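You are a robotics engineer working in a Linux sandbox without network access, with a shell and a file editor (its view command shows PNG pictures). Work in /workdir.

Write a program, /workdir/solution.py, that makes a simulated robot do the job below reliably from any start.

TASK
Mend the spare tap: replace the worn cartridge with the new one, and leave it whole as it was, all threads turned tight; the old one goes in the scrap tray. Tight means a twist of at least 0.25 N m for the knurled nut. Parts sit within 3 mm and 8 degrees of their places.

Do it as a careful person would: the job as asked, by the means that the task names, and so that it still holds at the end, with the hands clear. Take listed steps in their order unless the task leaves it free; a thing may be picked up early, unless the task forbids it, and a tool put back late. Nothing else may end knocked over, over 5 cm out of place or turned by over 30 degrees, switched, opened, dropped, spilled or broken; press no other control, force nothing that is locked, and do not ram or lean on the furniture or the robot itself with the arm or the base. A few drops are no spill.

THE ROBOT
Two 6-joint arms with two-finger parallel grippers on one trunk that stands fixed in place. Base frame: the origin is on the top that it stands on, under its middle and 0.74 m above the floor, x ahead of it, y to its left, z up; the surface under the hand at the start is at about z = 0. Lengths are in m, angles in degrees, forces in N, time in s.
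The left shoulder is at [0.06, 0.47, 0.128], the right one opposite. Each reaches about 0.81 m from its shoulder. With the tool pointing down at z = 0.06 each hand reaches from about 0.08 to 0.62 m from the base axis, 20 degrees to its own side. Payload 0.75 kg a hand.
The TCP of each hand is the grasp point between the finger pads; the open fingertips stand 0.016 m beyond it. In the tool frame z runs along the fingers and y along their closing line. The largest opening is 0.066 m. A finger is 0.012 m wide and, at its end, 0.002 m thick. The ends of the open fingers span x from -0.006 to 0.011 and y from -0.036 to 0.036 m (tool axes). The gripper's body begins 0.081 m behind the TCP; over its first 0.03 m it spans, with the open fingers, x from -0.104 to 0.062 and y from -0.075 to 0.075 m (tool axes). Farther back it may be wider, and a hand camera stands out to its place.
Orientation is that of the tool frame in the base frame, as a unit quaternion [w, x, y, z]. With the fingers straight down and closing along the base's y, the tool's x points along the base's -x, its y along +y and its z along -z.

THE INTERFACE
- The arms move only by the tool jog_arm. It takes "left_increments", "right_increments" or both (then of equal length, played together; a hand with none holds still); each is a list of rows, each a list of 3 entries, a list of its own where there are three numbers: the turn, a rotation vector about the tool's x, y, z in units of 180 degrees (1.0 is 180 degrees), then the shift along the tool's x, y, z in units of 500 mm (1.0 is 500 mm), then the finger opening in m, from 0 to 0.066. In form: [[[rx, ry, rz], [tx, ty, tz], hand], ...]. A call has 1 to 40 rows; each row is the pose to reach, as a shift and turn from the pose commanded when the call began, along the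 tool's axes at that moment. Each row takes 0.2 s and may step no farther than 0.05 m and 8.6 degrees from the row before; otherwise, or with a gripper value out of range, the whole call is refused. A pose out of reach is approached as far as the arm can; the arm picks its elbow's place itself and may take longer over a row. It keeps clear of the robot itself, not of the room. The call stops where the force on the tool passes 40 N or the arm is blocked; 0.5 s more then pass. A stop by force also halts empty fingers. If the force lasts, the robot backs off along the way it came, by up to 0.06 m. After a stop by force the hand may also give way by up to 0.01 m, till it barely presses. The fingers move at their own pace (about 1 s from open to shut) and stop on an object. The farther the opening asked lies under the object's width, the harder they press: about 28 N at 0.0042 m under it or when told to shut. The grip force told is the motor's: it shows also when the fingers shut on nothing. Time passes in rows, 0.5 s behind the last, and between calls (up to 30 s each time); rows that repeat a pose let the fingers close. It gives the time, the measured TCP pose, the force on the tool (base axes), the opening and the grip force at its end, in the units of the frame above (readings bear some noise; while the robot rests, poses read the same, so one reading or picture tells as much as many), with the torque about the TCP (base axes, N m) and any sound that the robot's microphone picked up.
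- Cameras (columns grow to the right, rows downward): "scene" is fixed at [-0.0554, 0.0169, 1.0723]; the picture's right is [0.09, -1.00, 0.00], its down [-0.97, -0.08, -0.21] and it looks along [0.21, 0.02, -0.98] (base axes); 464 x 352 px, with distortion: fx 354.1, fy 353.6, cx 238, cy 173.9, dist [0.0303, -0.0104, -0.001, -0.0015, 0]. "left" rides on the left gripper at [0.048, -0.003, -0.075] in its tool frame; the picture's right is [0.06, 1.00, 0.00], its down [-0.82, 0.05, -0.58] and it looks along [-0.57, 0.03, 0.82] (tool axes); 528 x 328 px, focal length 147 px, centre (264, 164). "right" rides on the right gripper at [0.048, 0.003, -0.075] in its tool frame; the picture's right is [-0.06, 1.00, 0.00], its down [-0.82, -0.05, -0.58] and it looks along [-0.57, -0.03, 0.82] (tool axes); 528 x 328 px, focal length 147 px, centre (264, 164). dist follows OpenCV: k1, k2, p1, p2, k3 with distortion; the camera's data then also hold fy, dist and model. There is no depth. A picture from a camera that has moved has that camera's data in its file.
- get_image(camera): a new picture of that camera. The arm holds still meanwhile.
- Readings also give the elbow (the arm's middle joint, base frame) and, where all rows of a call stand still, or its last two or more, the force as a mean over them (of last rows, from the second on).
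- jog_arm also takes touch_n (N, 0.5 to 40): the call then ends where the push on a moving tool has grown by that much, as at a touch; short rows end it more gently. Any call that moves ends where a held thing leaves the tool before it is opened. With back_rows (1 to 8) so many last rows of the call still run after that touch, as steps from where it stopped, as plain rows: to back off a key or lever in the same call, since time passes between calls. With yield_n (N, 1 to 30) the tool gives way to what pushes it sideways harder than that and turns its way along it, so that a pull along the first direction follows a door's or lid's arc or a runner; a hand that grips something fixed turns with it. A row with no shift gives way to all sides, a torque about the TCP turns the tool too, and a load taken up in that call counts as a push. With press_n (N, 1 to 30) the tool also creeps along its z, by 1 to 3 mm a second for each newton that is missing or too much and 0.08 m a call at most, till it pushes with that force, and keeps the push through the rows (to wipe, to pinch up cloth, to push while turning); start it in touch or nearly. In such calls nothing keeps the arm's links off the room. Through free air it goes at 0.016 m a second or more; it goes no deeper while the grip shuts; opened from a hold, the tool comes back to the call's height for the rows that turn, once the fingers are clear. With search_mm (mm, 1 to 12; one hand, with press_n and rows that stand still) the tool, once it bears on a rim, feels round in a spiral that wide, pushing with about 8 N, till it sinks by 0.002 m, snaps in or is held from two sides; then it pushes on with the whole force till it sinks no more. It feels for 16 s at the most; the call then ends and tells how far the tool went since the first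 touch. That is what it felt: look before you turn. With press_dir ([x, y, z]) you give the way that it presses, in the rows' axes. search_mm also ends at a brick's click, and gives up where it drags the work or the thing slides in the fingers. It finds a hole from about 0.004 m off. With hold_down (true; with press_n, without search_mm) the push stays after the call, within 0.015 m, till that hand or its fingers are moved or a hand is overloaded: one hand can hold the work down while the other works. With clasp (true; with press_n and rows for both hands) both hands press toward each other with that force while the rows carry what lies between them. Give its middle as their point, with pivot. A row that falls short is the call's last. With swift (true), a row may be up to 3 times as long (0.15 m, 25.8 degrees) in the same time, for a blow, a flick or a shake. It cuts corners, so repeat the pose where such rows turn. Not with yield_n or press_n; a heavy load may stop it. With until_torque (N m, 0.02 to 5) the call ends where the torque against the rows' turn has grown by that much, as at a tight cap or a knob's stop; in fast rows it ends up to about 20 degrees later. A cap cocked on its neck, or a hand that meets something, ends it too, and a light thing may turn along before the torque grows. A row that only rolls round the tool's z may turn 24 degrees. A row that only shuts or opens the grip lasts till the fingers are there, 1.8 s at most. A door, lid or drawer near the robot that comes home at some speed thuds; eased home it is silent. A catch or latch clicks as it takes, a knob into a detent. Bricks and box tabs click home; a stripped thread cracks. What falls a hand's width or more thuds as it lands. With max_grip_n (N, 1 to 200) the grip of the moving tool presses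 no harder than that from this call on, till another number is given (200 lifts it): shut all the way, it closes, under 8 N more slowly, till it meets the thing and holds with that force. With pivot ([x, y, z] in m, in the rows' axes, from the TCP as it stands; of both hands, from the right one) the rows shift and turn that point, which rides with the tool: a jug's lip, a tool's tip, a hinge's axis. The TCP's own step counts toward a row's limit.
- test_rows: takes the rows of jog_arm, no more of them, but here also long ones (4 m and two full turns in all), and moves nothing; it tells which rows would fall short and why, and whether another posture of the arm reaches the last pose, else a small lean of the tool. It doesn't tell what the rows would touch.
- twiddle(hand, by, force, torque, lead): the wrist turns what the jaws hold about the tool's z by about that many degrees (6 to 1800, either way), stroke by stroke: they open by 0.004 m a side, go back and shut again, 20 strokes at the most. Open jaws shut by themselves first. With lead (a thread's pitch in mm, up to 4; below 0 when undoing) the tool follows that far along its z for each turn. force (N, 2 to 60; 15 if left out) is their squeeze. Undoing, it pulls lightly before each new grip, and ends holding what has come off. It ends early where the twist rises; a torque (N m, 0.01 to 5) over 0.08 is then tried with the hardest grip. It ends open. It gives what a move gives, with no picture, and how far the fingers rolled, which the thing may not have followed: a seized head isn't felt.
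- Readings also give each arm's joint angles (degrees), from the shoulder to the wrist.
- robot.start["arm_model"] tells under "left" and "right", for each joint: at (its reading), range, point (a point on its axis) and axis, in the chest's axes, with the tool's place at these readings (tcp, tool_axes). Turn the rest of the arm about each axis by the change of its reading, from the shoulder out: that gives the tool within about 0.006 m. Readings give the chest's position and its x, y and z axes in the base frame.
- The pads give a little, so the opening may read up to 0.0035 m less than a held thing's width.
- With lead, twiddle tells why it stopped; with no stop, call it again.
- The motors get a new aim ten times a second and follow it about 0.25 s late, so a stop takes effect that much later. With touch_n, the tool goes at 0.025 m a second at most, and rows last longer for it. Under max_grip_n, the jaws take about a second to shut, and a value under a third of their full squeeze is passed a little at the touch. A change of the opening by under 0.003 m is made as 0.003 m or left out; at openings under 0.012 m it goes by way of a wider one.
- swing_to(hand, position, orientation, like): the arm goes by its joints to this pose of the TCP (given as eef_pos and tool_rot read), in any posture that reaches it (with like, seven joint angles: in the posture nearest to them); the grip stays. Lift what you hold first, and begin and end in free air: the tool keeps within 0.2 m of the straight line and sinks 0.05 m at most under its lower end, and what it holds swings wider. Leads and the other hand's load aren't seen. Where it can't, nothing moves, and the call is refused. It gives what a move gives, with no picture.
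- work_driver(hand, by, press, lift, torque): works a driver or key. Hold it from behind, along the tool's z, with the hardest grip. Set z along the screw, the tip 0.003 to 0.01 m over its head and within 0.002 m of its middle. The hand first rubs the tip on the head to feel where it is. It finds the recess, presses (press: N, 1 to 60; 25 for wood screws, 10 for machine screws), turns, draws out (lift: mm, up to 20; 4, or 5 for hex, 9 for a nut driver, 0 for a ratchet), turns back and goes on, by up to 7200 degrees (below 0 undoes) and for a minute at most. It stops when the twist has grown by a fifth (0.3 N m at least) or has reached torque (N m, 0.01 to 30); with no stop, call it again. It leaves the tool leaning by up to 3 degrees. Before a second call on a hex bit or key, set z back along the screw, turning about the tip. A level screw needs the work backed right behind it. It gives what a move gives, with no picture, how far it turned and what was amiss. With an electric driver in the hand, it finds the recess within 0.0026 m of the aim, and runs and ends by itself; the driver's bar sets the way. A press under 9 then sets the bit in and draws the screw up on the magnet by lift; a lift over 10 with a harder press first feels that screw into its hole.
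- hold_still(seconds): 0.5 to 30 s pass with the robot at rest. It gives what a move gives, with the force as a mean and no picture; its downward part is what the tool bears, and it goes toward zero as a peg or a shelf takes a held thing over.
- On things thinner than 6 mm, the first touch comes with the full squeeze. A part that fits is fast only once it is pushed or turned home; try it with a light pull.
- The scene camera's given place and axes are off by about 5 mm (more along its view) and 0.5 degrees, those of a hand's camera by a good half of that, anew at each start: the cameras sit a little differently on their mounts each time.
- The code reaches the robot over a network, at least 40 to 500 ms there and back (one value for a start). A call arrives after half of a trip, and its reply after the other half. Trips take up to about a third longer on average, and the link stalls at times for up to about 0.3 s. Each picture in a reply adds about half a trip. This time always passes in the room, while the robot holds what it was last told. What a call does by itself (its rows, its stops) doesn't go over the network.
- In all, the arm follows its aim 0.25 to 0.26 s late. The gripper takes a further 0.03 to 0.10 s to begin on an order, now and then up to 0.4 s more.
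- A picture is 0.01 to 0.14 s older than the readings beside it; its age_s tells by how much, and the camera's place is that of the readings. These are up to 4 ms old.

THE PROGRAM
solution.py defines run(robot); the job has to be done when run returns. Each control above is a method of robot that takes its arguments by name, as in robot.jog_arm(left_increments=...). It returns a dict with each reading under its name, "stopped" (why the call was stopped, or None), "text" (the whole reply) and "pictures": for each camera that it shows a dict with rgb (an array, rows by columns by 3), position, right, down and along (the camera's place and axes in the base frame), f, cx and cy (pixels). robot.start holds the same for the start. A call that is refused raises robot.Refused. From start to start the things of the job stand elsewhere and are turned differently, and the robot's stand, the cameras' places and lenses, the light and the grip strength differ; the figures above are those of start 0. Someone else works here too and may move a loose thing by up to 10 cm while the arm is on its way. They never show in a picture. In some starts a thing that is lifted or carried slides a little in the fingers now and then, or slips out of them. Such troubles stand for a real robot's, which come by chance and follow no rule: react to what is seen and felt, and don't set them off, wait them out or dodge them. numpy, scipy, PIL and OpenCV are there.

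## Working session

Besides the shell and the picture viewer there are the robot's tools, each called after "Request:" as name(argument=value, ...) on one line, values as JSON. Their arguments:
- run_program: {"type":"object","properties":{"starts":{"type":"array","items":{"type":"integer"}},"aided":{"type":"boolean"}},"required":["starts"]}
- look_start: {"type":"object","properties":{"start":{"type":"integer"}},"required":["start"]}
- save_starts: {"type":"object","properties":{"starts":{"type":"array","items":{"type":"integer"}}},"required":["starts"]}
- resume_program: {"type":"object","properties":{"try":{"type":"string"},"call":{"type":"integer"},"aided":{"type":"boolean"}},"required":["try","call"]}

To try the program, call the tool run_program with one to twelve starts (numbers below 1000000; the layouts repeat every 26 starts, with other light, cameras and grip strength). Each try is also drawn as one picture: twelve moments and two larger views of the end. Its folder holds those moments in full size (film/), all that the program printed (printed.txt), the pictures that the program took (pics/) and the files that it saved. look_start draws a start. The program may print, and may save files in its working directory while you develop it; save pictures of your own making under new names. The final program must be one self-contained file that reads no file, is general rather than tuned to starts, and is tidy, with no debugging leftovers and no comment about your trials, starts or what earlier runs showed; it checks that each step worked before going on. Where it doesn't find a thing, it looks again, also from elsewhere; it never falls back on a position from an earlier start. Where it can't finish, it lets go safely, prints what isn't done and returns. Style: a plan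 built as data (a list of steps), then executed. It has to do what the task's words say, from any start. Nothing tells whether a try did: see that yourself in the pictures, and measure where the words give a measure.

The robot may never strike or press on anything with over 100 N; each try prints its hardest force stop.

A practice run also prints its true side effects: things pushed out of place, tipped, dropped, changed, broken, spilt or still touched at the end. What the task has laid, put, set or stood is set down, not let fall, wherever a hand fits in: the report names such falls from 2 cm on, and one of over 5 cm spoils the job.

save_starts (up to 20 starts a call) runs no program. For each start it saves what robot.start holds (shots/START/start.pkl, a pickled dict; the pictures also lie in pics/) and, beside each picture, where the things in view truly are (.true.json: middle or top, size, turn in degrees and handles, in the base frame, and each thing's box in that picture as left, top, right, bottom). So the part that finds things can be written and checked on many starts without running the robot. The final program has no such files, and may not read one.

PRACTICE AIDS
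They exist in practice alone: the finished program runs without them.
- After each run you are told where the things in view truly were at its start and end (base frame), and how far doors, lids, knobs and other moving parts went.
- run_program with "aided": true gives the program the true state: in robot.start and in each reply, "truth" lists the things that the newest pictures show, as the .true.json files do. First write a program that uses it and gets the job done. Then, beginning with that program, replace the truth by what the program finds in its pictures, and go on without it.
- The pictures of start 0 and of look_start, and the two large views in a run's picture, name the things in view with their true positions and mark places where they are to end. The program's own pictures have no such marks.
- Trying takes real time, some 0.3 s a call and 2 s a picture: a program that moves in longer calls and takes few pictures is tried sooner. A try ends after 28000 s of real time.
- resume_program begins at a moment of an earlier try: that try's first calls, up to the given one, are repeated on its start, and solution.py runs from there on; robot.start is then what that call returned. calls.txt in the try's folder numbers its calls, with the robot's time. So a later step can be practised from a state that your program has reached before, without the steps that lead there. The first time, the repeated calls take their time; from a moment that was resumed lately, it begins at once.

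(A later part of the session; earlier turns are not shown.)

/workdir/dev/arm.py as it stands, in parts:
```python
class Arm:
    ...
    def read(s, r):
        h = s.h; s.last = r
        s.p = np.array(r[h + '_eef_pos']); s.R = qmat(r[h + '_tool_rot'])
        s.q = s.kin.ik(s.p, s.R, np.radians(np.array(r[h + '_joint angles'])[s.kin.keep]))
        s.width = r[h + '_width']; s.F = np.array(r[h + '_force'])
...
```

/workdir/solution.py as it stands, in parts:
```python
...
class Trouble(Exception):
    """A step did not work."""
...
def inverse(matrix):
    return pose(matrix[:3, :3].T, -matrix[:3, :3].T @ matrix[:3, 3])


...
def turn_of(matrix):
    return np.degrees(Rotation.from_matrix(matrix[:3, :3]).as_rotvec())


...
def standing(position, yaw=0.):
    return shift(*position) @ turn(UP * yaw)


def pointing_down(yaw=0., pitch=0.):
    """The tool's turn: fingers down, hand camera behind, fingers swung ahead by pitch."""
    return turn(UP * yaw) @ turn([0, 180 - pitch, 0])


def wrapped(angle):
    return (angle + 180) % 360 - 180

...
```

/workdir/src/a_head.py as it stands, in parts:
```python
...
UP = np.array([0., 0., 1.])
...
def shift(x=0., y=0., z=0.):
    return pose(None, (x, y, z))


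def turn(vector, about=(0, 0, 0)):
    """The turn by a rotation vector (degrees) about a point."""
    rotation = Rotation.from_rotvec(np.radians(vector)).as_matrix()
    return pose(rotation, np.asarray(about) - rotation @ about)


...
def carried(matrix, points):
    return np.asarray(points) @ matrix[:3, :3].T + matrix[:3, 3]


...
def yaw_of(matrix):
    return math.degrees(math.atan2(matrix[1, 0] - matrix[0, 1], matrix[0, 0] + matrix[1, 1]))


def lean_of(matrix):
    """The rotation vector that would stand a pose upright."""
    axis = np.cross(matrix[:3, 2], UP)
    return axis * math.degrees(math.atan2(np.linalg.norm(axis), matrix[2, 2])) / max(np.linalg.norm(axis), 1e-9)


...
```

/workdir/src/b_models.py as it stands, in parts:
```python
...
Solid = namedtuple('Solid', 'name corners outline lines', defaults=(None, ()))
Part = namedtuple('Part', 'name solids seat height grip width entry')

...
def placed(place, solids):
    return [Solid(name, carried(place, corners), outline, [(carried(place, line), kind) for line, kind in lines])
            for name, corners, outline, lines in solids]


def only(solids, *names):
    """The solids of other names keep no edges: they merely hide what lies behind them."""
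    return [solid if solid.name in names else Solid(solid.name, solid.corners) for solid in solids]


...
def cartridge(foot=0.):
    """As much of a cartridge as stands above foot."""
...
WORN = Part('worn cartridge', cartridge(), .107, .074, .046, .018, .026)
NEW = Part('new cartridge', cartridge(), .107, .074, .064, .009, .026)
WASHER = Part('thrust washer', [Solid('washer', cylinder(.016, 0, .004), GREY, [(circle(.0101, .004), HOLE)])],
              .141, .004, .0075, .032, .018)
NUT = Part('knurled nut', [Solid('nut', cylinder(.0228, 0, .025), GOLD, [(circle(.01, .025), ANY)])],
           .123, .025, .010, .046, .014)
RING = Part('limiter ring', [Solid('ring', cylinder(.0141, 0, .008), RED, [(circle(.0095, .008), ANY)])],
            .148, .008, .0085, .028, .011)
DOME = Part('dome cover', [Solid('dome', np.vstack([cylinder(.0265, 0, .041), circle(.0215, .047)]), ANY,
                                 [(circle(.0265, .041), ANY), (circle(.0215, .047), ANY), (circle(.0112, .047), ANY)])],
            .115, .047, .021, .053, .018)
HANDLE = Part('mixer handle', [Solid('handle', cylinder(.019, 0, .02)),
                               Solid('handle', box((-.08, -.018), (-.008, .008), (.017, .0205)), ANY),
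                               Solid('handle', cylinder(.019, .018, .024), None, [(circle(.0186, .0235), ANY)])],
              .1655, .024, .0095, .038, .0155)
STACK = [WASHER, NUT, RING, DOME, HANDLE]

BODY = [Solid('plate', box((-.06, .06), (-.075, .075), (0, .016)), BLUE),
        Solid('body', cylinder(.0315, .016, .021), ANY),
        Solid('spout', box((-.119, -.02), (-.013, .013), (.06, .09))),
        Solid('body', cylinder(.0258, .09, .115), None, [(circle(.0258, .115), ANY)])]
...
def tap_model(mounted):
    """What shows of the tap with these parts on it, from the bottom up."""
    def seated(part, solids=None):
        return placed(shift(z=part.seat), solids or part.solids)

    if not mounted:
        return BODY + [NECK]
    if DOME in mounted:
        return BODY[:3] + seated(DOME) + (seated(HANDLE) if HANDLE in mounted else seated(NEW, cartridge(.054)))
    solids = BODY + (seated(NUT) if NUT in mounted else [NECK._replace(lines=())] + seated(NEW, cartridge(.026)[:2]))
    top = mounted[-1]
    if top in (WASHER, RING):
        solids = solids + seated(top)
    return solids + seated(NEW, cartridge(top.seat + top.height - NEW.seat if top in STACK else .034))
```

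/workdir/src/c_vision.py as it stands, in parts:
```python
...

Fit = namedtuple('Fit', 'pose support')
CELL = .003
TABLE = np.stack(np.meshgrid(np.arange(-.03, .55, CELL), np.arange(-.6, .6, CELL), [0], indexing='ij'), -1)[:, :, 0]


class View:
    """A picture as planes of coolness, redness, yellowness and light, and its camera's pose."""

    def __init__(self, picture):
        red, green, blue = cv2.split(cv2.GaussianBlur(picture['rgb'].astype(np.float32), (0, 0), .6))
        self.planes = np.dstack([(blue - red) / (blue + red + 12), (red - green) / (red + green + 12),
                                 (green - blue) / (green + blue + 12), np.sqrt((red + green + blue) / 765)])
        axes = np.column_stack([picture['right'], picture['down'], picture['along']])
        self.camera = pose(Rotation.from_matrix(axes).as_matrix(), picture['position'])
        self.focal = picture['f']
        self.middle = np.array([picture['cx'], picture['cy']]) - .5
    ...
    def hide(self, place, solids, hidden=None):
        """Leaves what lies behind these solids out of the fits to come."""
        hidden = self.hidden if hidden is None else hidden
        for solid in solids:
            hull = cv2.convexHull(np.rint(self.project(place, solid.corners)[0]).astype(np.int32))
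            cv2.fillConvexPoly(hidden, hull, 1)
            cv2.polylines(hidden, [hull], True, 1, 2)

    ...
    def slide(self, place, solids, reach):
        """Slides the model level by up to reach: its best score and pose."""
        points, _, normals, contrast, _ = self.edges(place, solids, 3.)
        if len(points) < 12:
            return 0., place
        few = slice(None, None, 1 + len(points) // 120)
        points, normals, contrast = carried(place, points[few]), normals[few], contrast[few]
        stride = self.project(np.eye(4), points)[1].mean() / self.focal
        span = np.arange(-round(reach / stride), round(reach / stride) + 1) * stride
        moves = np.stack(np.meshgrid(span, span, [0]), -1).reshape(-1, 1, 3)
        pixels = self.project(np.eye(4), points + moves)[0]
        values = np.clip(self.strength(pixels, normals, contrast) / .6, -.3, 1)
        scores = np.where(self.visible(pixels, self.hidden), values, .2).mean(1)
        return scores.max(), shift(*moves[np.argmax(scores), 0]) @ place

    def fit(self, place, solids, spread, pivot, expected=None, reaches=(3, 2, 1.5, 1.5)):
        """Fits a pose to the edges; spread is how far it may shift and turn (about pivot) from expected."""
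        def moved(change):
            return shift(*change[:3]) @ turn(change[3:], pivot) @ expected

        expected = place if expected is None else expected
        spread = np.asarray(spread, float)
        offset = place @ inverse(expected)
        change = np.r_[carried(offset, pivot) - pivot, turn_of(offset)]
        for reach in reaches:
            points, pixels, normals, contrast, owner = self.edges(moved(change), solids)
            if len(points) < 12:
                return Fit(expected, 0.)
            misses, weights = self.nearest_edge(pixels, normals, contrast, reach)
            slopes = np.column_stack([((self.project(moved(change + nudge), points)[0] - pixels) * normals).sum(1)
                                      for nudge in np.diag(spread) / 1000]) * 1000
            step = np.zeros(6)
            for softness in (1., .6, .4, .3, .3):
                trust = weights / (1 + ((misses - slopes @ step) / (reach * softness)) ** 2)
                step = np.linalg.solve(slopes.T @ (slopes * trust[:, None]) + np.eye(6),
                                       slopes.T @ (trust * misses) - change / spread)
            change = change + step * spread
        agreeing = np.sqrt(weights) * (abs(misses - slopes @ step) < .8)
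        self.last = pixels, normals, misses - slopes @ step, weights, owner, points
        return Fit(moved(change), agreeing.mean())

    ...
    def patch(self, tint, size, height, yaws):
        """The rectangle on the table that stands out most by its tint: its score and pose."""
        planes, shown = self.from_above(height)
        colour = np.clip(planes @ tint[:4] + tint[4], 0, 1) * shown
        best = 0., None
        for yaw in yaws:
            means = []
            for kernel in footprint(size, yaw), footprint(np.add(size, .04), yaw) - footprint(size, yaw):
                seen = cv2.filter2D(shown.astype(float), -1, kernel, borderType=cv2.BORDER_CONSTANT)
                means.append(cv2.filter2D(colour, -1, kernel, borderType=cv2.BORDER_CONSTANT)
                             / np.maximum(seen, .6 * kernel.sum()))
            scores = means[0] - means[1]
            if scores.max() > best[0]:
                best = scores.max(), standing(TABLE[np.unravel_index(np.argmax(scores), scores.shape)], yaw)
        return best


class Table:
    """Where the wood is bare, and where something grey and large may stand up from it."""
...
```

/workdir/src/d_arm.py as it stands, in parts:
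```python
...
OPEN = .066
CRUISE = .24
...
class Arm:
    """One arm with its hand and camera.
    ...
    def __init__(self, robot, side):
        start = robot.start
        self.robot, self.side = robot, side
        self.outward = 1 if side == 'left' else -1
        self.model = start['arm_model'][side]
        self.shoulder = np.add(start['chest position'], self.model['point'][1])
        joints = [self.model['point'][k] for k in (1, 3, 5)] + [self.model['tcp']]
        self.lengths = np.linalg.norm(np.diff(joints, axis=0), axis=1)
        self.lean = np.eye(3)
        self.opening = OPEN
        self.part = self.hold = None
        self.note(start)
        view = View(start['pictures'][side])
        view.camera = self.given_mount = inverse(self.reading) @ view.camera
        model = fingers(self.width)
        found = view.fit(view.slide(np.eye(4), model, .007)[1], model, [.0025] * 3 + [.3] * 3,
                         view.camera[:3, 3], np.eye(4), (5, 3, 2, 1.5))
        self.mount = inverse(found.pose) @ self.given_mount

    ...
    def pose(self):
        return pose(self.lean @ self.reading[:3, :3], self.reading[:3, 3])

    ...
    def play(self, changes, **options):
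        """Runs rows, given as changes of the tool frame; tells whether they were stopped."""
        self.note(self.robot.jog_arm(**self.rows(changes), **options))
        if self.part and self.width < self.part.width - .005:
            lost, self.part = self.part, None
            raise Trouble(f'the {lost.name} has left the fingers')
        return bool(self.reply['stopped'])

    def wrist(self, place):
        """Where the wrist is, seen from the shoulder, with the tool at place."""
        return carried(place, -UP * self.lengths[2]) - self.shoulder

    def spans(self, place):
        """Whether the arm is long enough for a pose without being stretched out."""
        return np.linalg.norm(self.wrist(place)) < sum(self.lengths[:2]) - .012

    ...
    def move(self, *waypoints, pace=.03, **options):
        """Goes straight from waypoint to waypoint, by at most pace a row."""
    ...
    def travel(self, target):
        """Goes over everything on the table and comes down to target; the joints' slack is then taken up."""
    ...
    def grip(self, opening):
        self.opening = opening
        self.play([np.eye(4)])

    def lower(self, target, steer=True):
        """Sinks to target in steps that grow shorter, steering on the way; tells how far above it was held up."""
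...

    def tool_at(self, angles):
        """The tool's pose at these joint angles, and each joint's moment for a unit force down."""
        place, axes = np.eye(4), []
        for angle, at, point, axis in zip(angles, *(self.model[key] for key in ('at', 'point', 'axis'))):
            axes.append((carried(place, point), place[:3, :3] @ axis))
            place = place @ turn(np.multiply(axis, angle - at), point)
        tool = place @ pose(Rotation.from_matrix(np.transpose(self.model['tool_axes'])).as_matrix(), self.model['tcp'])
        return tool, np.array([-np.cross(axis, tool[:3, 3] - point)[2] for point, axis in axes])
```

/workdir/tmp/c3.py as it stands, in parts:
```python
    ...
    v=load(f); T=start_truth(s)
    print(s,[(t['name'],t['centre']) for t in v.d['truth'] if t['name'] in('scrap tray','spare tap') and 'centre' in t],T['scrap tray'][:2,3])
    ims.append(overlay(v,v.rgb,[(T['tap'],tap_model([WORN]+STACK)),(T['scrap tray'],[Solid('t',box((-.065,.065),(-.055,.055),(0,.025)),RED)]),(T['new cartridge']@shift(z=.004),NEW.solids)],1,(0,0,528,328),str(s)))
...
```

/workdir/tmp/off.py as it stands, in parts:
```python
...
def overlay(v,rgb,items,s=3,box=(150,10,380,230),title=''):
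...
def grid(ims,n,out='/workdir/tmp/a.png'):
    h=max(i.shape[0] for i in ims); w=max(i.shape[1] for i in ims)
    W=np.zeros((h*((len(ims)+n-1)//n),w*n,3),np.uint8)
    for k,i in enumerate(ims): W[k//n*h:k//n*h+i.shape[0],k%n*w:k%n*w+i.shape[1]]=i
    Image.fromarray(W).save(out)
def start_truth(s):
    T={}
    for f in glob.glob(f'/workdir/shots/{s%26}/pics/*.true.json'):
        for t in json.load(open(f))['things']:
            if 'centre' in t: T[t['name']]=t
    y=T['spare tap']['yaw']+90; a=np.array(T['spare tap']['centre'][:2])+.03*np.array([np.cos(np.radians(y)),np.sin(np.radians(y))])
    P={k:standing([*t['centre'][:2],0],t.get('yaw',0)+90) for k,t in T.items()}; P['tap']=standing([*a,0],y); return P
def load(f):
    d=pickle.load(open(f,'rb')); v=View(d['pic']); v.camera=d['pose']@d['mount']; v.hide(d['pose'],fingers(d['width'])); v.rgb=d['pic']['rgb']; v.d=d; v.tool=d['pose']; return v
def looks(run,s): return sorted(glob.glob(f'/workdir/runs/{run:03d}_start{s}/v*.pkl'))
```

View /workdir/tmp/a.png

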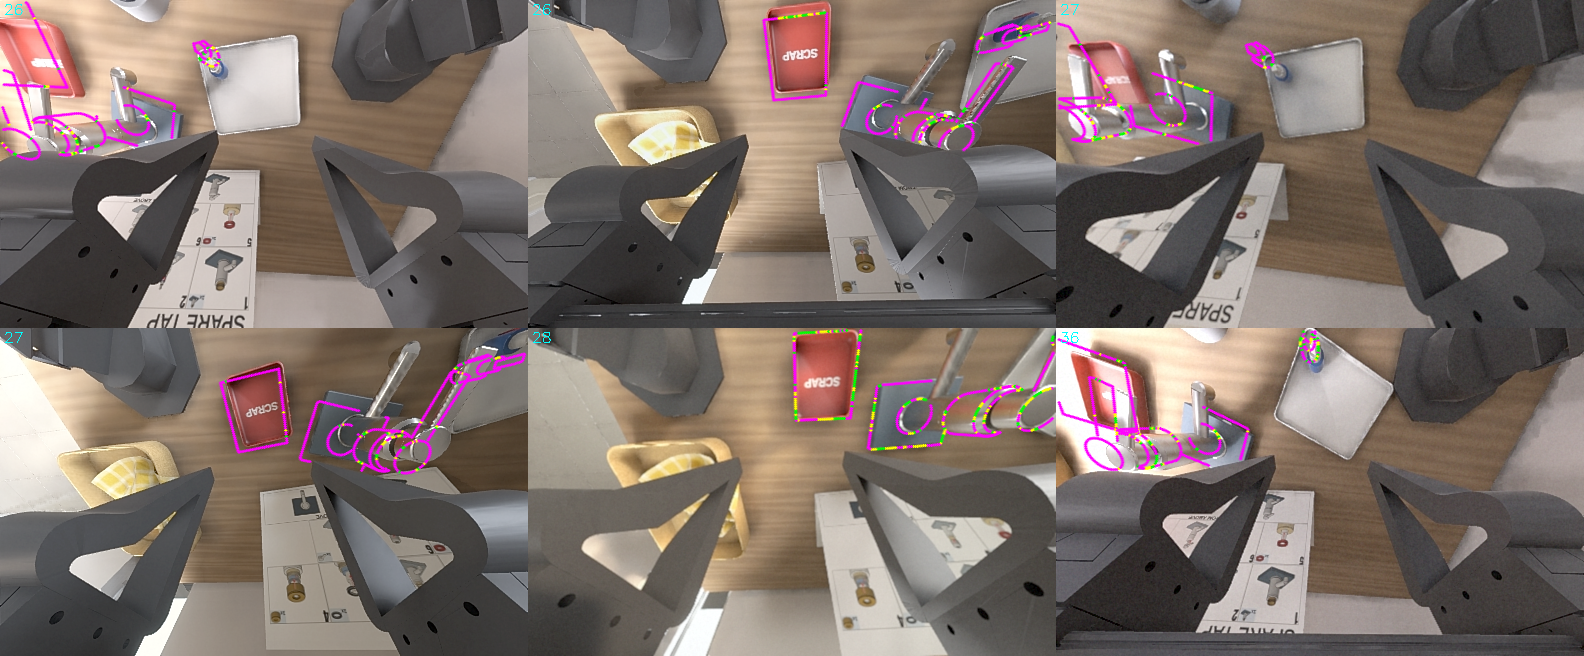

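```bash
cd /workdir && export OMP_NUM_THREADS=1 OPENBLAS_NUM_THREADS=1 && sed -i 's/np.maximum(seen, .6 \* kernel.sum())/np.maximum(seen, .9 * kernel.sum())/' src/c_vision.py && cat >> src/c_vision.py <<'E'


def best(candidates):
    return max(candidates, key=lambda candidate: candidate[0])


def fit_tap(view, guess, mounted, reach, yaws=(0,)):
    """Fits the tap: first its plate, then its top, whose offset from the plate tells its lean."""
    model = tap_model(mounted)
    plate, top = only(model, 'plate'), model[:2:] and [solid._replace(outline=None, lines=()) for solid in model[:3]] + model[3:]
    place = best(view.slide(guess @ turn(UP * yaw), plate, reach) for yaw in yaws)[1]
    place = view.fit(place, plate, [.01, .01, .004, .3, .3, 5], place[:3, 3], reaches=(4, 3, 2)).pose
    fits = []
    for rise in -.004, 0, .004:
        aside = (view.slide(shift(z=rise) @ place, top, min(reach, .016))[1] - place)[:3, 3]
        leaning = shift(z=rise) @ turn(np.degrees(np.cross(UP, aside) / .14), place[:3, 3]) @ place
        fits.append(view.fit(leaning, model, [.01, .01, .01, 4, 4, 4], carried(place, UP * .14)))
    return max(fits, key=lambda fit: fit.support)
E
cat > tmp/t1.py <<'E'
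exec(open('/workdir/tmp/off.py').read())
rng=np.random.default_rng(0); ims=[]
for s in (28,36,38,40,41,45,49,43):
    F=looks(19,s); T=start_truth(s)
    for f in F[4:7]:
        v=load(f); res=[]; t0=time.time()
        for k in range(4):
            g=shift(*rng.uniform(-.025,.025,2))@T['tap']@turn(UP*rng.uniform(-12,12))
            r=fit_tap(v,g,[WORN]+STACK,.05,range(-18,19,6)); res.append(r)
        r=max(res,key=lambda r:r.support); top=lambda P: carried(P,UP*.15)*1000
        print(s,v.d['side'][0],'sup',np.array([q.support for q in res]),'spread',np.array([np.linalg.norm(top(q.pose)-top(r.pose)) for q in res]),'lean',lean_of(r.pose)[:2],'top-true',top(turn(lean_of(r.pose),v.tool[:3,3])@r.pose)-top(T['tap']),'yaw %.1f'%(yaw_of(r.pose)-yaw_of(T['tap'])),'%.1fs'%((time.time()-t0)/4))
        ims.append(overlay(v,v.rgb,[(r.pose,tap_model([WORN]+STACK))],1,(130,0,400,220),str(s)))
grid(ims,6)
E
python3 tmp/t1.py
```

```text
28 l sup [ 0.79  0.78  0.79  0.78] spread [ 0.07  0.02  0.00  0.70] lean [-1.82  2.07] top-true [ 3.44 -1.89 -3.44] yaw 1.3 0.3s
28 l sup [ 0.78  0.81  0.78  0.78] spread [ 0.18  0.00  0.17  0.16] lean [-1.72  1.90] top-true [ 4.10 -0.93 -4.98] yaw 1.3 0.4s
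28 l sup [ 0.73  0.73  0.73  0.73] spread [ 0.03  0.03  0.00  2.20] lean [-1.66  2.97] top-true [ 1.07 -2.98 -3.24] yaw 1.3 0.3s
36 r sup [ 0.78  0.77  0.78  0.78] spread [ 0.00  0.02  0.27  0.05] lean [-0.69  2.02] top-true [-1.70  8.40  0.25] yaw -3.4 0.4s
36 r sup [ 0.68  0.68  0.68  0.69] spread [ 0.03  0.02  0.02  0.00] lean [-0.62  2.23] top-true [-2.44  8.27  0.94] yaw -3.2 0.5s
36 l sup [ 0.66  0.67  0.67  0.66] spread [ 1.56  0.00  1.71  0.41] lean [-0.08  1.73] top-true [ 0.40 -0.15 -0.84] yaw -1.0 0.4s
38 r sup [ 0.62  0.62  0.62  0.62] spread [ 0.05  0.00  0.14  4.22] lean [-2.72 -5.08] top-true [-6.50  0.06  0.28] yaw -2.7 0.3s
38 r sup [ 0.68  0.65  0.65  0.67] spread [ 0.00  0.40  0.46  0.05] lean [-2.97 -4.85] top-true [-6.60  0.22  0.69] yaw -2.7 0.4s
38 l sup [ 0.72  0.73  0.69  0.72] spread [ 0.07  0.00  0.31  0.05] lean [-4.09  3.97] top-true [-0.58 -8.47 -4.03] yaw -1.5 0.2s
40 r sup [ 0.65  0.64  0.64  0.64] spread [ 0.00  0.06  1.40  0.70] lean [-0.89  1.88] top-true [-2.96  4.61  2.40] yaw -2.3 0.4s
40 r sup [ 0.62  0.62  0.62  0.61] spread [ 0.05  0.04  0.00  0.01] lean [-0.80  1.95] top-true [-2.66  5.04  1.83] yaw -2.2 0.4s
40 l sup [ 0.52  0.38  0.52  0.41] spread [ 0.02  6.21  0.00  9.46] lean [ 1.62 -1.60] top-true [-1.05 -1.83  3.80] yaw -0.9 0.3s
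41 r sup [ 0.71  0.71  0.71  0.71] spread [ 0.13  0.44  0.00  0.05] lean [ 0.99 -1.32] top-true [ 4.29 -4.49  2.26] yaw -3.8 0.3s
41 r sup [ 0.65  0.65  0.64  0.65] spread [ 0.06  0.00  0.08  0.02] lean [ 0.97 -1.60] top-true [ 4.44 -4.26  2.14] yaw -3.8 0.4s
41 l sup [ 0.60  0.53  0.46  0.26] spread [  0.00   3.65   8.38  22.19] lean [ 0.59  3.88] top-true [-4.25 -8.74 -4.36] yaw -3.4 0.2s
45 r sup [ 0.74  0.75  0.75  0.74] spread [ 0.07  0.00  0.10  0.04] lean [ 0.01  1.70] top-true [-3.90  6.05 -0.88] yaw 0.8 0.3s
45 r sup [ 0.73  0.73  0.73  0.73] spread [ 0.00  0.06  0.08  0.10] lean [-0.21  0.84] top-true [-0.64  4.98 -3.79] yaw 0.8 0.4s
45 l sup [ 0.57  0.57  0.56  0.60] spread [ 1.58  2.32  1.10  0.00] lean [ 3.48  2.67] top-true [-3.16 -2.85 -1.46] yaw -1.7 0.2s
49 l sup [ 0.69  0.69  0.70  0.69] spread [ 0.12  0.12  0.00  0.05] lean [ 0.93 -0.17] top-true [ 0.45 -1.24  3.99] yaw 1.2 0.3s
49 l sup [ 0.73  0.71  0.71  0.72] spread [ 0.00  3.21  3.24  3.26] lean [ 0.86 -0.28] top-true [ 0.35 -1.55  1.55] yaw 1.3 0.4s
49 l sup [ 0.79  0.79  0.79  0.79] spread [ 0.19  0.19  0.00  0.19] lean [ 0.30  0.18] top-true [-0.43 -4.26 -0.12] yaw 0.8 0.4s
43 r sup [ 0.76  0.76  0.76  0.76] spread [ 0.03  0.15  0.00  0.05] lean [-1.25  4.26] top-true [ 2.51  6.68 -5.17] yaw -0.0 0.3s
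43 r sup [ 0.76  0.76  0.76  0.76] spread [ 0.03  0.00  0.02  0.01] lean [-1.28  4.27] top-true [ 2.02  6.70 -7.51] yaw 0.4 0.4s
43 l sup [ 0.75  0.75  0.74  0.75] spread [ 0.02  0.00  0.14  0.03] lean [-2.62  2.48] top-true [ 4.66  0.77 -2.17] yaw 0.5 0.4s
```

View /workdir/tmp/a.png

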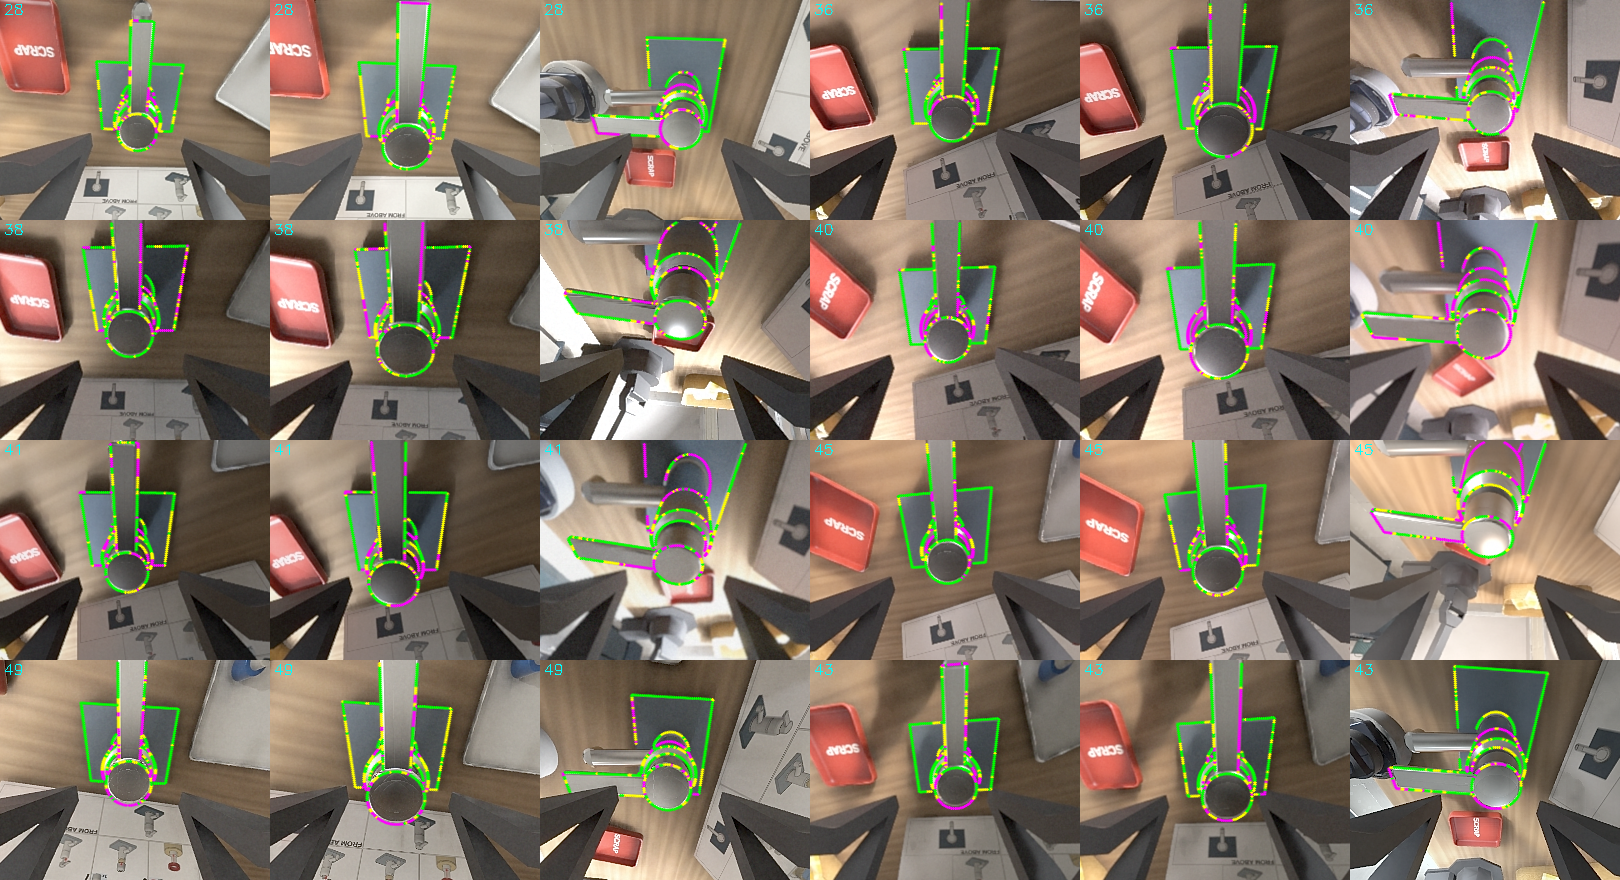

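```bash
cd /workdir && grep -l "roll\|300" dev/e*.py; cat dev/e9.py | head -60; grep -h "joint angles" runs/019_start36/printed.txt | head -3; python3 - <<'E'
import pickle
d=pickle.load(open('/workdir/shots/0/start.pkl','rb')); print(d['arm_model']['right']['axis'][6],d['arm_model']['right']['tool_axes'][2])
E
```

```text
dev/e9.py
def run(robot):
    a = Arm(robot, 'right')
    tilt = rx(0)
    ax = np.array([0.2515, -0.0445, 0])
    R = down(-16)
    a.go(ax + [0, 0, .169], R, comp=0); a.fine(ax + [0, 0, .166], R, comp=0); a.brief()
    a.grip(0, max_grip_n=15); a.brief('grip'); r = a.pic('e0'); truth(r, 'ring')
    for k in range(4):
        a.rel([0, 0, .012], n=2); a.brief('lift'); r = a.pic('e1_%d' % k); truth(r, 'ring', 'tap')
    spot = np.array([.235, -.33, 0])
    a.go(spot + [0, 0, .22], R, comp=0); a.go(spot + [0, 0, .04], R, comp=0); a.brief()
    a.go(spot + [0, 0, .005], R, step=.005, touch_n=4, comp=0); a.brief('touch'); r = a.pic('e2'); truth(r, 'ring')
    a.rel([0, 0, .002]); a.brief()
    a.grip(.04); r = a.pic('e3'); truth(r, 'ring')
    a.go(spot + [0, 0, .06], R, w=.04, comp=0); r = a.pic('e4'); truth(r, 'ring')
    a.go(spot + [0, 0, .22], R, w=.066, comp=0)
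    a.go(ax + [0, 0, .21], R, comp=0)
    a.fine(ax + [0, 0, .18], R, comp=0)
    a.go(ax + [0, 0, .146], R, comp=0); a.fine(ax + [0, 0, .144], R, comp=0); a.brief()
    a.rel([0, 0, 0], n=5, turn=100); a.brief(); print(a.last['right_joint angles'])
    for k in range(8):
        a.grip(0, max_grip_n=200); a.brief('grip')
        a.rel([0, 0, .00125], n=36, turn=-300); a.brief('turn'); print(a.last['right_joint angles'])
        r = a.pic('e5_%d' % k); truth(r, 'nut', 'tap')
        a.grip(.06); a.brief('open')
        a.rel([0, 0, 0], n=13, turn=300); a.brief('back')
[-0.0108, -0.0105, -0.9999] [-0.01, -0.0105, -0.9999]
```

```bash
cd /workdir && python3 - <<'E'
p='src/c_vision.py'; s=open(p).read()
old=s[s.index('def best(candidates)'):]
new='''def best(candidates):
    return max(candidates, key=lambda candidate: candidate[0])


def fit_tap(view, guess, mounted, reach, yaws=(0,), rise=.004):
    """Fits the tap: first its plate, then its top, whose offset from the plate tells its lean."""
    model = tap_model(mounted)
    plate, top = only(model, 'plate'), only(model[:3]) + model[3:]
    place = best(view.slide(guess @ turn(UP * yaw), plate, reach) for yaw in yaws)[1]
    place = view.fit(place, plate, [.01, .01, rise / 4, .3, .3, 5], place[:3, 3], reaches=(4, 3, 2)).pose
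    fits = []
    for raised in place, shift(z=-rise) @ place, shift(z=rise) @ place:
        aside = (view.slide(raised, top, min(reach, .016))[1] - raised)[:3, 3]
        leaning = turn(np.degrees(np.cross(UP, aside) / .14), raised[:3, 3]) @ raised
        fits.append(view.fit(leaning, model, [.01, .01, rise / 4, 4, 4, 4], carried(place, UP * .14)))
    return best(fits)


def fit_part(view, guess, part, reach, rise=.002, yaws=(0,)):
    """Fits a part that stands on the table or the tap."""
    fits = []
    for raised in guess, shift(z=-rise) @ guess, shift(z=rise) @ guess:
        place = best(view.slide(raised @ turn(UP * yaw), part.solids, reach) for yaw in yaws)[1]
        fits.append(view.fit(place, part.solids, [.005, .005, rise / 2, 1, 1, 5 if part.keyed else .01],
                             carried(place, UP * part.grip)))
    return best(fits)
'''
s=s.replace(old,new)
s=s.replace("namedtuple('Fit', 'pose support')","namedtuple('Fit', 'support pose')").replace("Fit(expected, 0.)","Fit(0., expected)").replace("Fit(moved(change), agreeing.mean())","Fit(agreeing.mean(), moved(change))")
s=s.replace("return 0., place","return Fit(0., place)").replace("return scores.max(), shift(*moves[np.argmax(scores), 0]) @ place","return Fit(scores.max(), shift(*moves[np.argmax(scores), 0]) @ place)")
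s=s.replace('''        best = 0., None
        for yaw in yaws:''','''        fits = []
        for yaw in yaws:''').replace('''            if scores.max() > best[0]:
                best = scores.max(), standing(TABLE[np.unravel_index(np.argmax(scores), scores.shape)], yaw)
        return best
''','''            fits.append(Fit(scores.max(), standing(TABLE[np.unravel_index(np.argmax(scores), scores.shape)], yaw)))
        return max(fits, key=support)
''').replace("scores = means[0] - means[1]","scores = (means[0] - means[1]) * MIDDLE")
s=s.replace("\n\nclass View:","\nMIDDLE = (TABLE[..., 0] > 0) & (TABLE[..., 0] < .4) & (abs(TABLE[..., 1]) < .45)\n\n\ndef best(fits):\n    return max(fits, key=lambda fit: fit.support)\n\n\nclass View:",1).replace("[:, :, 0]\n\nMIDDLE","[:, :, 0]\nMIDDLE")
s=s.replace("return max(fits, key=support)","return best(fits)")
s=s.replace('''def best(candidates):
    return max(candidates, key=lambda candidate: candidate[0])


''','')
s=s.replace("reach) for yaw in yaws)[1]","reach) for yaw in yaws).pose").replace("min(reach, .016))[1]","min(reach, .016)).pose")
open(p,'w').write(s)

p='src/b_models.py'; s=open(p).read()
s=s.replace("Part = namedtuple('Part', 'name solids seat height grip width entry')","Part = namedtuple('Part', 'name solids seat height grip width entry keyed', defaults=(False,))")
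s=s.replace(".107, .074, .064, .009, .026)",".107, .074, .064, .009, .026, True)").replace(".1655, .024, .0095, .038, .0155)",".166, .024, .0095, .038, .0155, True)")
s=s.replace("seated(HANDLE) if HANDLE in mounted","seated(HANDLE, placed(DROOP, HANDLE.solids)) if HANDLE in mounted")
s=s.replace("STACK = [WASHER, NUT, RING, DOME, HANDLE]\n","STACK = [WASHER, NUT, RING, DOME, HANDLE]\nDROOP = turn([0, -3, 0])\nPITCH = .0015\n")
s=s.replace("        return BODY[:3] + seated(DOME) + (seated(HANDLE, placed(DROOP, HANDLE.solids)) if HANDLE in mounted else seated(NEW, cartridge(.054)))","        top = seated(HANDLE, placed(DROOP, HANDLE.solids)) if HANDLE in mounted else seated(NEW, cartridge(.054))\n        return BODY[:3] + seated(DOME) + top")
open(p,'w').write(s)

p='src/d_arm.py'; s=open(p).read()
s=s.replace("view.slide(np.eye(4), model, .007)[1]","view.slide(np.eye(4), model, .007).pose")
s=s.replace('''    def tool_at(self''','''    def roll(self, degrees, advance=0., pace=8., **options):
        """Rolls the tool about its own axis, and shifts it along that axis."""
        count = max(math.ceil(abs(degrees) / pace), 1)
        return self.play([shift(z=advance * share) @ turn(UP * degrees * share)
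                          for share in np.arange(1, count + 1) / count], **options)

    def wind(self, angle):
        """Rolls the wrist to this angle from the middle of its range."""
        sense = np.sign(np.dot(self.model['axis'][6], self.model['tool_axes'][2]))
        self.roll(angle - sense * self.angles[6], pace=23.)

    def straighten(self, place):
        """Takes the hand's lean from a thing that must stand upright; gives that thing's pose put right."""
        correction = turn(lean_of(place), self.reading[:3, 3])
        self.lean = correction[:3, :3] @ self.lean
        return correction @ place

    def tool_at(self''')
open(p,'w').write(s)
E
cat > src/e_job.py <<'E'
# ---------------------------------------------------------------- the job

Mark = namedtuple('Mark', 'name tint size height yaws least')
PLATE = Mark('tap', (5, 0, 0, 0, -1.1), (.12, .15), .015, range(-42, 43, 6), .15)
SCRAP = Mark('scrap tray', (0, 5, 0, 0, -.5), (.13, .11), .015, range(-45, 46, 15), .3)
PAD = np.array([.002, 0, .009])  # the point of the tool that is to lie on a gripped part's axis
HOVER = .228
SURE = .4


def grasp(place, part, yaw=0., pitch=0.):
    """The tool's pose for gripping a part that stands at place."""
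    return place @ shift(z=part.grip) @ pointing_down(yaw, pitch) @ shift(*-PAD)


def raised(place, height):
    return shift(z=height - place[2, 3]) @ place


class Job:
    """What is known of the tap and the loose things, and the steps of the repair."""

    def __init__(self, robot):
        self.robot = robot
        self.left, self.right = Arm(robot, 'left'), Arm(robot, 'right')
        self.main = self.right
        self.mounted = [WORN] + STACK
        self.tap = None
        self.seen = {}
        self.parked = {}
        self.table = Table()

    # -------------------------------------------- looking

    def clear(self, arm):
        """Takes a hand out of the other's way."""
        home = shift(.3, .39 * arm.outward, .28) @ pointing_down()
        if np.linalg.norm((home - arm.pose)[:3, 3]) > .03:
            arm.travel(home)

    def other(self, arm):
        return self.left if arm is self.right else self.right

    def sightings(self, mark, outlooks):
        """Looks for a patch of colour from one outlook after the other."""
        for arm, x, y in outlooks:
            self.clear(self.other(arm))
            arm.travel(shift(x, y, .27) @ pointing_down(0, -8))
            found = arm.look().patch(mark.tint, mark.size, mark.height, mark.yaws)
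            if found.support > mark.least:
                yield found.pose

    def find_tap(self):
        outlooks = [(self.right, .28, -.12), (self.left, .28, .12), (self.right, .2, -.22), (self.left, .36, .16)]
        for guess in self.sightings(PLATE, outlooks):
            arm = self.nearer(guess)
            self.clear(self.other(arm))
            arm.travel(self.within(arm, shift(guess[0, 3], guess[1, 3], .25) @ pointing_down()))
            found = fit_tap(arm.look(), guess, self.mounted, .05, np.arange(-48, 49, 6) - yaw_of(guess))
            if found.support > SURE:
                self.tap = self.seen[arm.side] = arm.straighten(found.pose)
                self.main = self.nearer(self.tap)
                return
        raise Trouble('the tap is not to be seen')

    def nearer(self, place):
        return self.left if place[1, 3] > 0 else self.right

    def within(self, arm, place):
        """The nearest pose to place that the arm is long enough for."""
        while not arm.spans(place):
            place = shift(*-.01 * arm.wrist(place)[:2]) @ place
        return place

    def see_tap(self, arm, yaw=0., pitch=0.):
        """Brings a hand over the tap and measures the tap from there."""
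        self.clear(self.other(arm))
        for reach in .012, .03, .12, .03:
            hover = raised(self.tap @ pointing_down(yaw, pitch), HOVER + (.02 if reach > .1 else 0))
            if np.linalg.norm((hover - arm.pose)[:3, 3]) > .008 or np.linalg.norm(turn_of(inverse(hover) @ arm.pose)) > 5:
                arm.travel(self.within(arm, hover))
            yaws = range(-30, 31, 6) if reach > .1 else (0,)
            found = fit_tap(arm.look(), self.tap, self.mounted, reach, yaws)
            if found.support > SURE:
                before, self.tap = self.tap, arm.straighten(found.pose)
                if np.linalg.norm((before - self.tap)[:2, 3]) < .012:
                    return
        raise Trouble('the tap does not look as it should')

    def map_table(self):
        arm = self.main
        self.see_tap(arm)
        for x, y, pitch in (.24, .25, -8), (.35, .29, 0):
            arm.travel(shift(x, y * arm.outward, .28) @ pointing_down(0, pitch))
            view = arm.look()
            view.hide(self.tap, tap_model(self.mounted))
            self.table.note(view)

    # -------------------------------------------- taking and setting down

    def take(self, arm, part, place, yaw=0., pitch=0., opening=None, feel=0.):
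        """Comes down on a part from above and grips it; with feel, goes that much deeper if nothing stops it."""
        target = grasp(place, part, yaw, pitch)
        arm.opening = opening or min(part.width + .018, OPEN)
        short = arm.lower(shift(z=-feel) @ target) - feel
        if short > .004:
            arm.move(shift(z=.04) @ arm.pose)
            raise Trouble(f'the fingers met something on their way to the {part.name}')
        arm.grip(0.)
        if abs(arm.width - part.width + .001) > .0035:
            arm.grip(min(arm.width + .018, OPEN))
            arm.move(shift(z=.04) @ arm.pose)
            raise Trouble(f'the fingers did not get the {part.name}')
        arm.part, arm.hold = part, inverse(target) @ place

    def pull(self, arm, part, yaw=0., pitch=0.):
        """Lifts the topmost part off the tap."""
        self.see_tap(arm, yaw, pitch)
        place = self.tap @ shift(z=part.seat + (.0055 if part is NUT else 0))
        self.take(arm, part, place, yaw, pitch, *((.037, .004) if part is RING else ()))
        self.mounted.remove(part)
        arm.move(raised(arm.pose, HOVER + .01), pace=.006)

    def release(self, arm, rise=.05):
        part, arm.part = arm.part, None
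        arm.grip(min(part.width + .014, OPEN))
        arm.move(shift(z=rise) @ arm.pose, pace=.01)

    def set_down(self, arm, place):
        """Stands the held part at place, by touch; gives the pose it was left in."""
        target = place @ inverse(arm.hold)
        arm.travel(shift(z=.05) @ target)
        arm.lower(shift(z=-.015) @ target)
        if abs(arm.height - target[2, 3]) > .012:
            arm.move(shift(z=.05) @ arm.pose)
            raise Trouble(f'the {arm.part.name} does not come to rest where it should')
        left = standing((arm.pose @ arm.hold)[:3, 3], yaw_of(place))
        self.release(arm)
        return left

    def park(self, arm):
        part = arm.part
        parked = [(place, other.solids) for other in STACK for name, place in self.parked.items() if name == other.name]
        for _ in range(3):
            spot = self.table.spot(arm, part, self.tap, parked)
            break
        self.parked[part.name] = self.set_down(arm, spot)
        found = fit_part(arm.look(), self.parked[part.name], part, .012)
        if found.support > SURE:
            self.parked[part.name] = standing(found.pose[:3, 3], yaw_of(found.pose))

    def take_off(self, part):
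        arm = self.main
        if part in self.mounted:
            self.pull(arm, part)
        self.park(arm)

    def undo_nut(self):
        arm = self.main
        self.see_tap(arm)
        arm.opening = OPEN
        arm.lower(self.tap @ shift(z=NUT.seat + NUT.grip + PAD[2]) @ pointing_down())
        for _ in range(5):
            arm.wind(150)
            arm.grip(0.)
            arm.roll(-300, -PITCH * 300 / 360)
            arm.grip(.06)
        arm.roll(wrapped(yaw_of(arm.pose @ inverse(pointing_down())) - yaw_of(self.tap)) % 360, pace=23.)
        arm.move(raised(arm.pose, HOVER))

    def scrap(self):
        arm = self.right
        outlooks = [(arm, .21, -.24), (arm, .28, -.3), (arm, .26, -.14)]
        tray = next(self.sightings(SCRAP, outlooks), None)
        if tray is None:
            raise Trouble('the scrap tray is not to be seen')
        way = (self.tap[:3, 3] - arm.shoulder)
        yaw = math.degrees(math.atan2(way[1], way[0])) - yaw_of(self.tap)
        pitch = next(pitch for pitch in range(0, 60, 5) if arm.spans(raised(self.tap @ pointing_down(yaw, pitch), CRUISE + .01)))
        self.pull(arm, WORN, yaw, pitch)
        way = (tray[:3, 3] - arm.shoulder) * [1, 1, 0]
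        bearing = math.degrees(math.atan2(way[1], way[0]))
        further = np.clip(.24 + .2 * math.sin(math.radians(pitch)) - np.linalg.norm(way), 0, .025)
        self.set_down(arm, standing(tray[:3, 3] + UP * .004 + way / np.linalg.norm(way) * further, bearing - yaw))
        arm.look()
        self.clear(arm)


Step = namedtuple('Step', 'words action arguments', defaults=((),))
PLAN = [Step('find the tap', Job.find_tap),
        Step('look for room on the table', Job.map_table),
        Step('take off the mixer handle', Job.take_off, [HANDLE]),
        Step('take off the dome cover', Job.take_off, [DOME]),
        Step('take off the limiter ring', Job.take_off, [RING]),
        Step('undo the knurled nut', Job.undo_nut),
        Step('take off the knurled nut', Job.take_off, [NUT]),
        Step('take off the thrust washer', Job.take_off, [WASHER]),
        Step('put the worn cartridge in the scrap tray', Job.scrap)]
E
cat > dev/hook.py <<'E'

import pickle, time, base64, zlib, traceback
np.set_printoptions(precision=1, suppress=True, linewidth=220, floatmode='fixed')
LOGF = open('log.txt', 'w')
def log(*a): print(*a, file=LOGF, flush=True)
class Spy:
    def __init__(s, robot, n=0): s.r = robot; s.n = n; s.start = robot.start; s.Refused = robot.Refused; s.pic = None; s.truth = None; s.clock = 0
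    def __getattr__(s, name):
        def call(**kw):
            s.n += 1; r = getattr(s.r, name)(**kw); s.kw = {k: v for k, v in kw.items() if 'increments' not in k}
            if name == 'get_image': s.pic = r['pictures'][kw['camera']]; s.truth = r.get('truth')
            if name == 'test_rows': log('  #%d test' % s.n, r['text'][:200])
            s.clock = r.get('clock', s.clock)
            return r
        return call
def brief(a, tag=''):
    L = a.reply; h = a.side; P = a.pose
    extra = [l for l in L['text'].split('\n') if not l.startswith(('left_', 'right_', 'chest', 'clock', 'right joints', 'left joints', 'stops so far'))]
    log('  #%d %.0fs %s%s' % (a.robot.n, L['clock'], h[0], tag), P[:3, 3] * 1000, 'yaw %.1f' % yaw_of(P @ inverse(pointing_down())), 'lean', lean_of(P @ turn([180, 0, 0]))[:2], 'F', L[h + '_force'], 'Tz', L[h + '_ft_torque'][2], 'w %.1f' % (L[h + '_width'] * 1000), 'g', L[h + '_grip_force'], a.robot.kw or '', extra or '')
_note = Arm.note
def note(a, r):
    _note(a, r)
    if hasattr(a, 'mount'): brief(a)
Arm.note = note
_look = Arm.look
JOB = [None]
PARTS = {p.name: p for p in STACK + [WORN, NEW]}
def state(job):
    d = {k: v for k, v in job.__dict__.items() if k not in ('robot', 'left', 'right', 'main', 'table', 'mounted')}
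    d['main'] = job.main.side; d['mounted'] = [p.name for p in job.mounted]; d['table'] = {k: np.packbits(v) for k, v in job.table.__dict__.items()}
    for h in ('left', 'right'): d[h] = {k: (v.name if k == 'part' and v else v) for k, v in getattr(job, h).__dict__.items() if k not in ('robot', 'reply')}
    return d
def restore(robot, d):
    job = Job.__new__(Job); job.__dict__.update(d); job.robot = robot
    for h in ('left', 'right'):
        a = Arm.__new__(Arm); a.__dict__.update(d[h]); a.robot = robot; a.part = PARTS.get(a.part); setattr(job, h, a)
    job.main = getattr(job, d['main']); job.mounted = [PARTS[n] for n in d['mounted']]; job.table = Table()
    for k, v in d['table'].items(): setattr(job.table, k, np.unpackbits(v)[:TABLE[..., 0].size].reshape(TABLE.shape[:2]).astype(bool))
    return job
LAST = {}
def look(a):
    v = _look(a); s = a.robot; LAST['arm'] = a
    pickle.dump(dict(pic=s.pic, truth=s.truth, side=a.side, pose=a.pose, mount=a.mount, width=a.width, state=state(JOB[0]) if JOB[0] else None), open('v%03d.pkl' % s.n, 'wb'))
    log('  #%d look' % s.n, '; '.join('%s %s y%s t%s' % (t['name'].split()[-1] if 'cartridge' not in t['name'] else t['name'].split()[0], [round(x * 1000) for x in t['centre']], t.get('yaw'), t.get('tilt')) for t in s.truth or [] if 'centre' in t and t['name'].split()[-1] not in ('leaflet', 'napkin', 'basket') and t['name'] != 'parts tray'))
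    return v
Arm.look = look
def logged(name):
    f = globals()[name]
    def g(*a, **k):
        r = f(*a, **k); P = r.pose
        log('     %s %.2f' % (name, r.support), P[:3, 3] * 1000, 'yaw %.1f' % yaw_of(P), 'lean', lean_of(P)[:2], *(['top', carried(P, UP * .15) * 1000, 'armlean', turn_of(pose(LAST['arm'].lean))[:2]] if name == 'fit_tap' else []))
        FITS.append((LAST['arm'].robot.n, name, P, r.support, [x.name for x in a if isinstance(x, Part)])); pickle.dump(FITS, open('fits.pkl', 'wb'))
        return r
    globals()[name] = g
FITS = []
for _n in [n for n in globals() if n.startswith('fit_')]: logged(_n)
RESUME = None; UNTIL = 99; EXTRA = None
def run(robot):
    first = 0
    if RESUME:
        n, first, d = pickle.loads(zlib.decompress(base64.b64decode(RESUME))); robot = Spy(robot, n); job = restore(robot, d)
    else:
        robot = Spy(robot); job = Job(robot)
    JOB[0] = job
    try:
        for number, step in list(enumerate(PLAN))[first:UNTIL]:
            log('== step %d at call %d: %s' % (number, robot.n, step.words)); pickle.dump((robot.n, number, state(job)), open('s%02d.pkl' % number, 'wb'))
            for attempt in range(3):
                try:
                    step.action(job, *step.arguments); break
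                except Trouble as t:
                    log('!! TROUBLE', t); print('step %d #%d: %s' % (number, robot.n, t))
            else:
                print('GAVE UP'); return
        pickle.dump((robot.n, min(UNTIL, len(PLAN)), state(job)), open('s%02d.pkl' % min(UNTIL, len(PLAN)), 'wb'))
        if EXTRA: EXTRA(job)
    except Exception:
        log(traceback.format_exc()); print(traceback.format_exc()[-900:])
    print('END', robot.n)
E
cat > build.sh <<'E'
#!/bin/bash
# build.sh [state file] [until] [extra file]
cd /workdir
cat src/*.py dev/hook.py > solution.py
if [ -n "$1" ] && [ "$1" != - ]; then python3 -c "
import sys,zlib,base64,pickle
b=open('$1','rb').read(); print('RESUME = %r' % base64.b64encode(zlib.compress(b)).decode()); print('call', pickle.loads(b)[0], file=sys.stderr)" >> solution.py; fi
[ -n "$2" ] && echo "UNTIL = $2" >> solution.py
[ -n "$3" ] && cat $3 >> solution.py
python3 -m py_compile solution.py
E
chmod +x build.sh; ./build.sh
```

```text
(no output)
```

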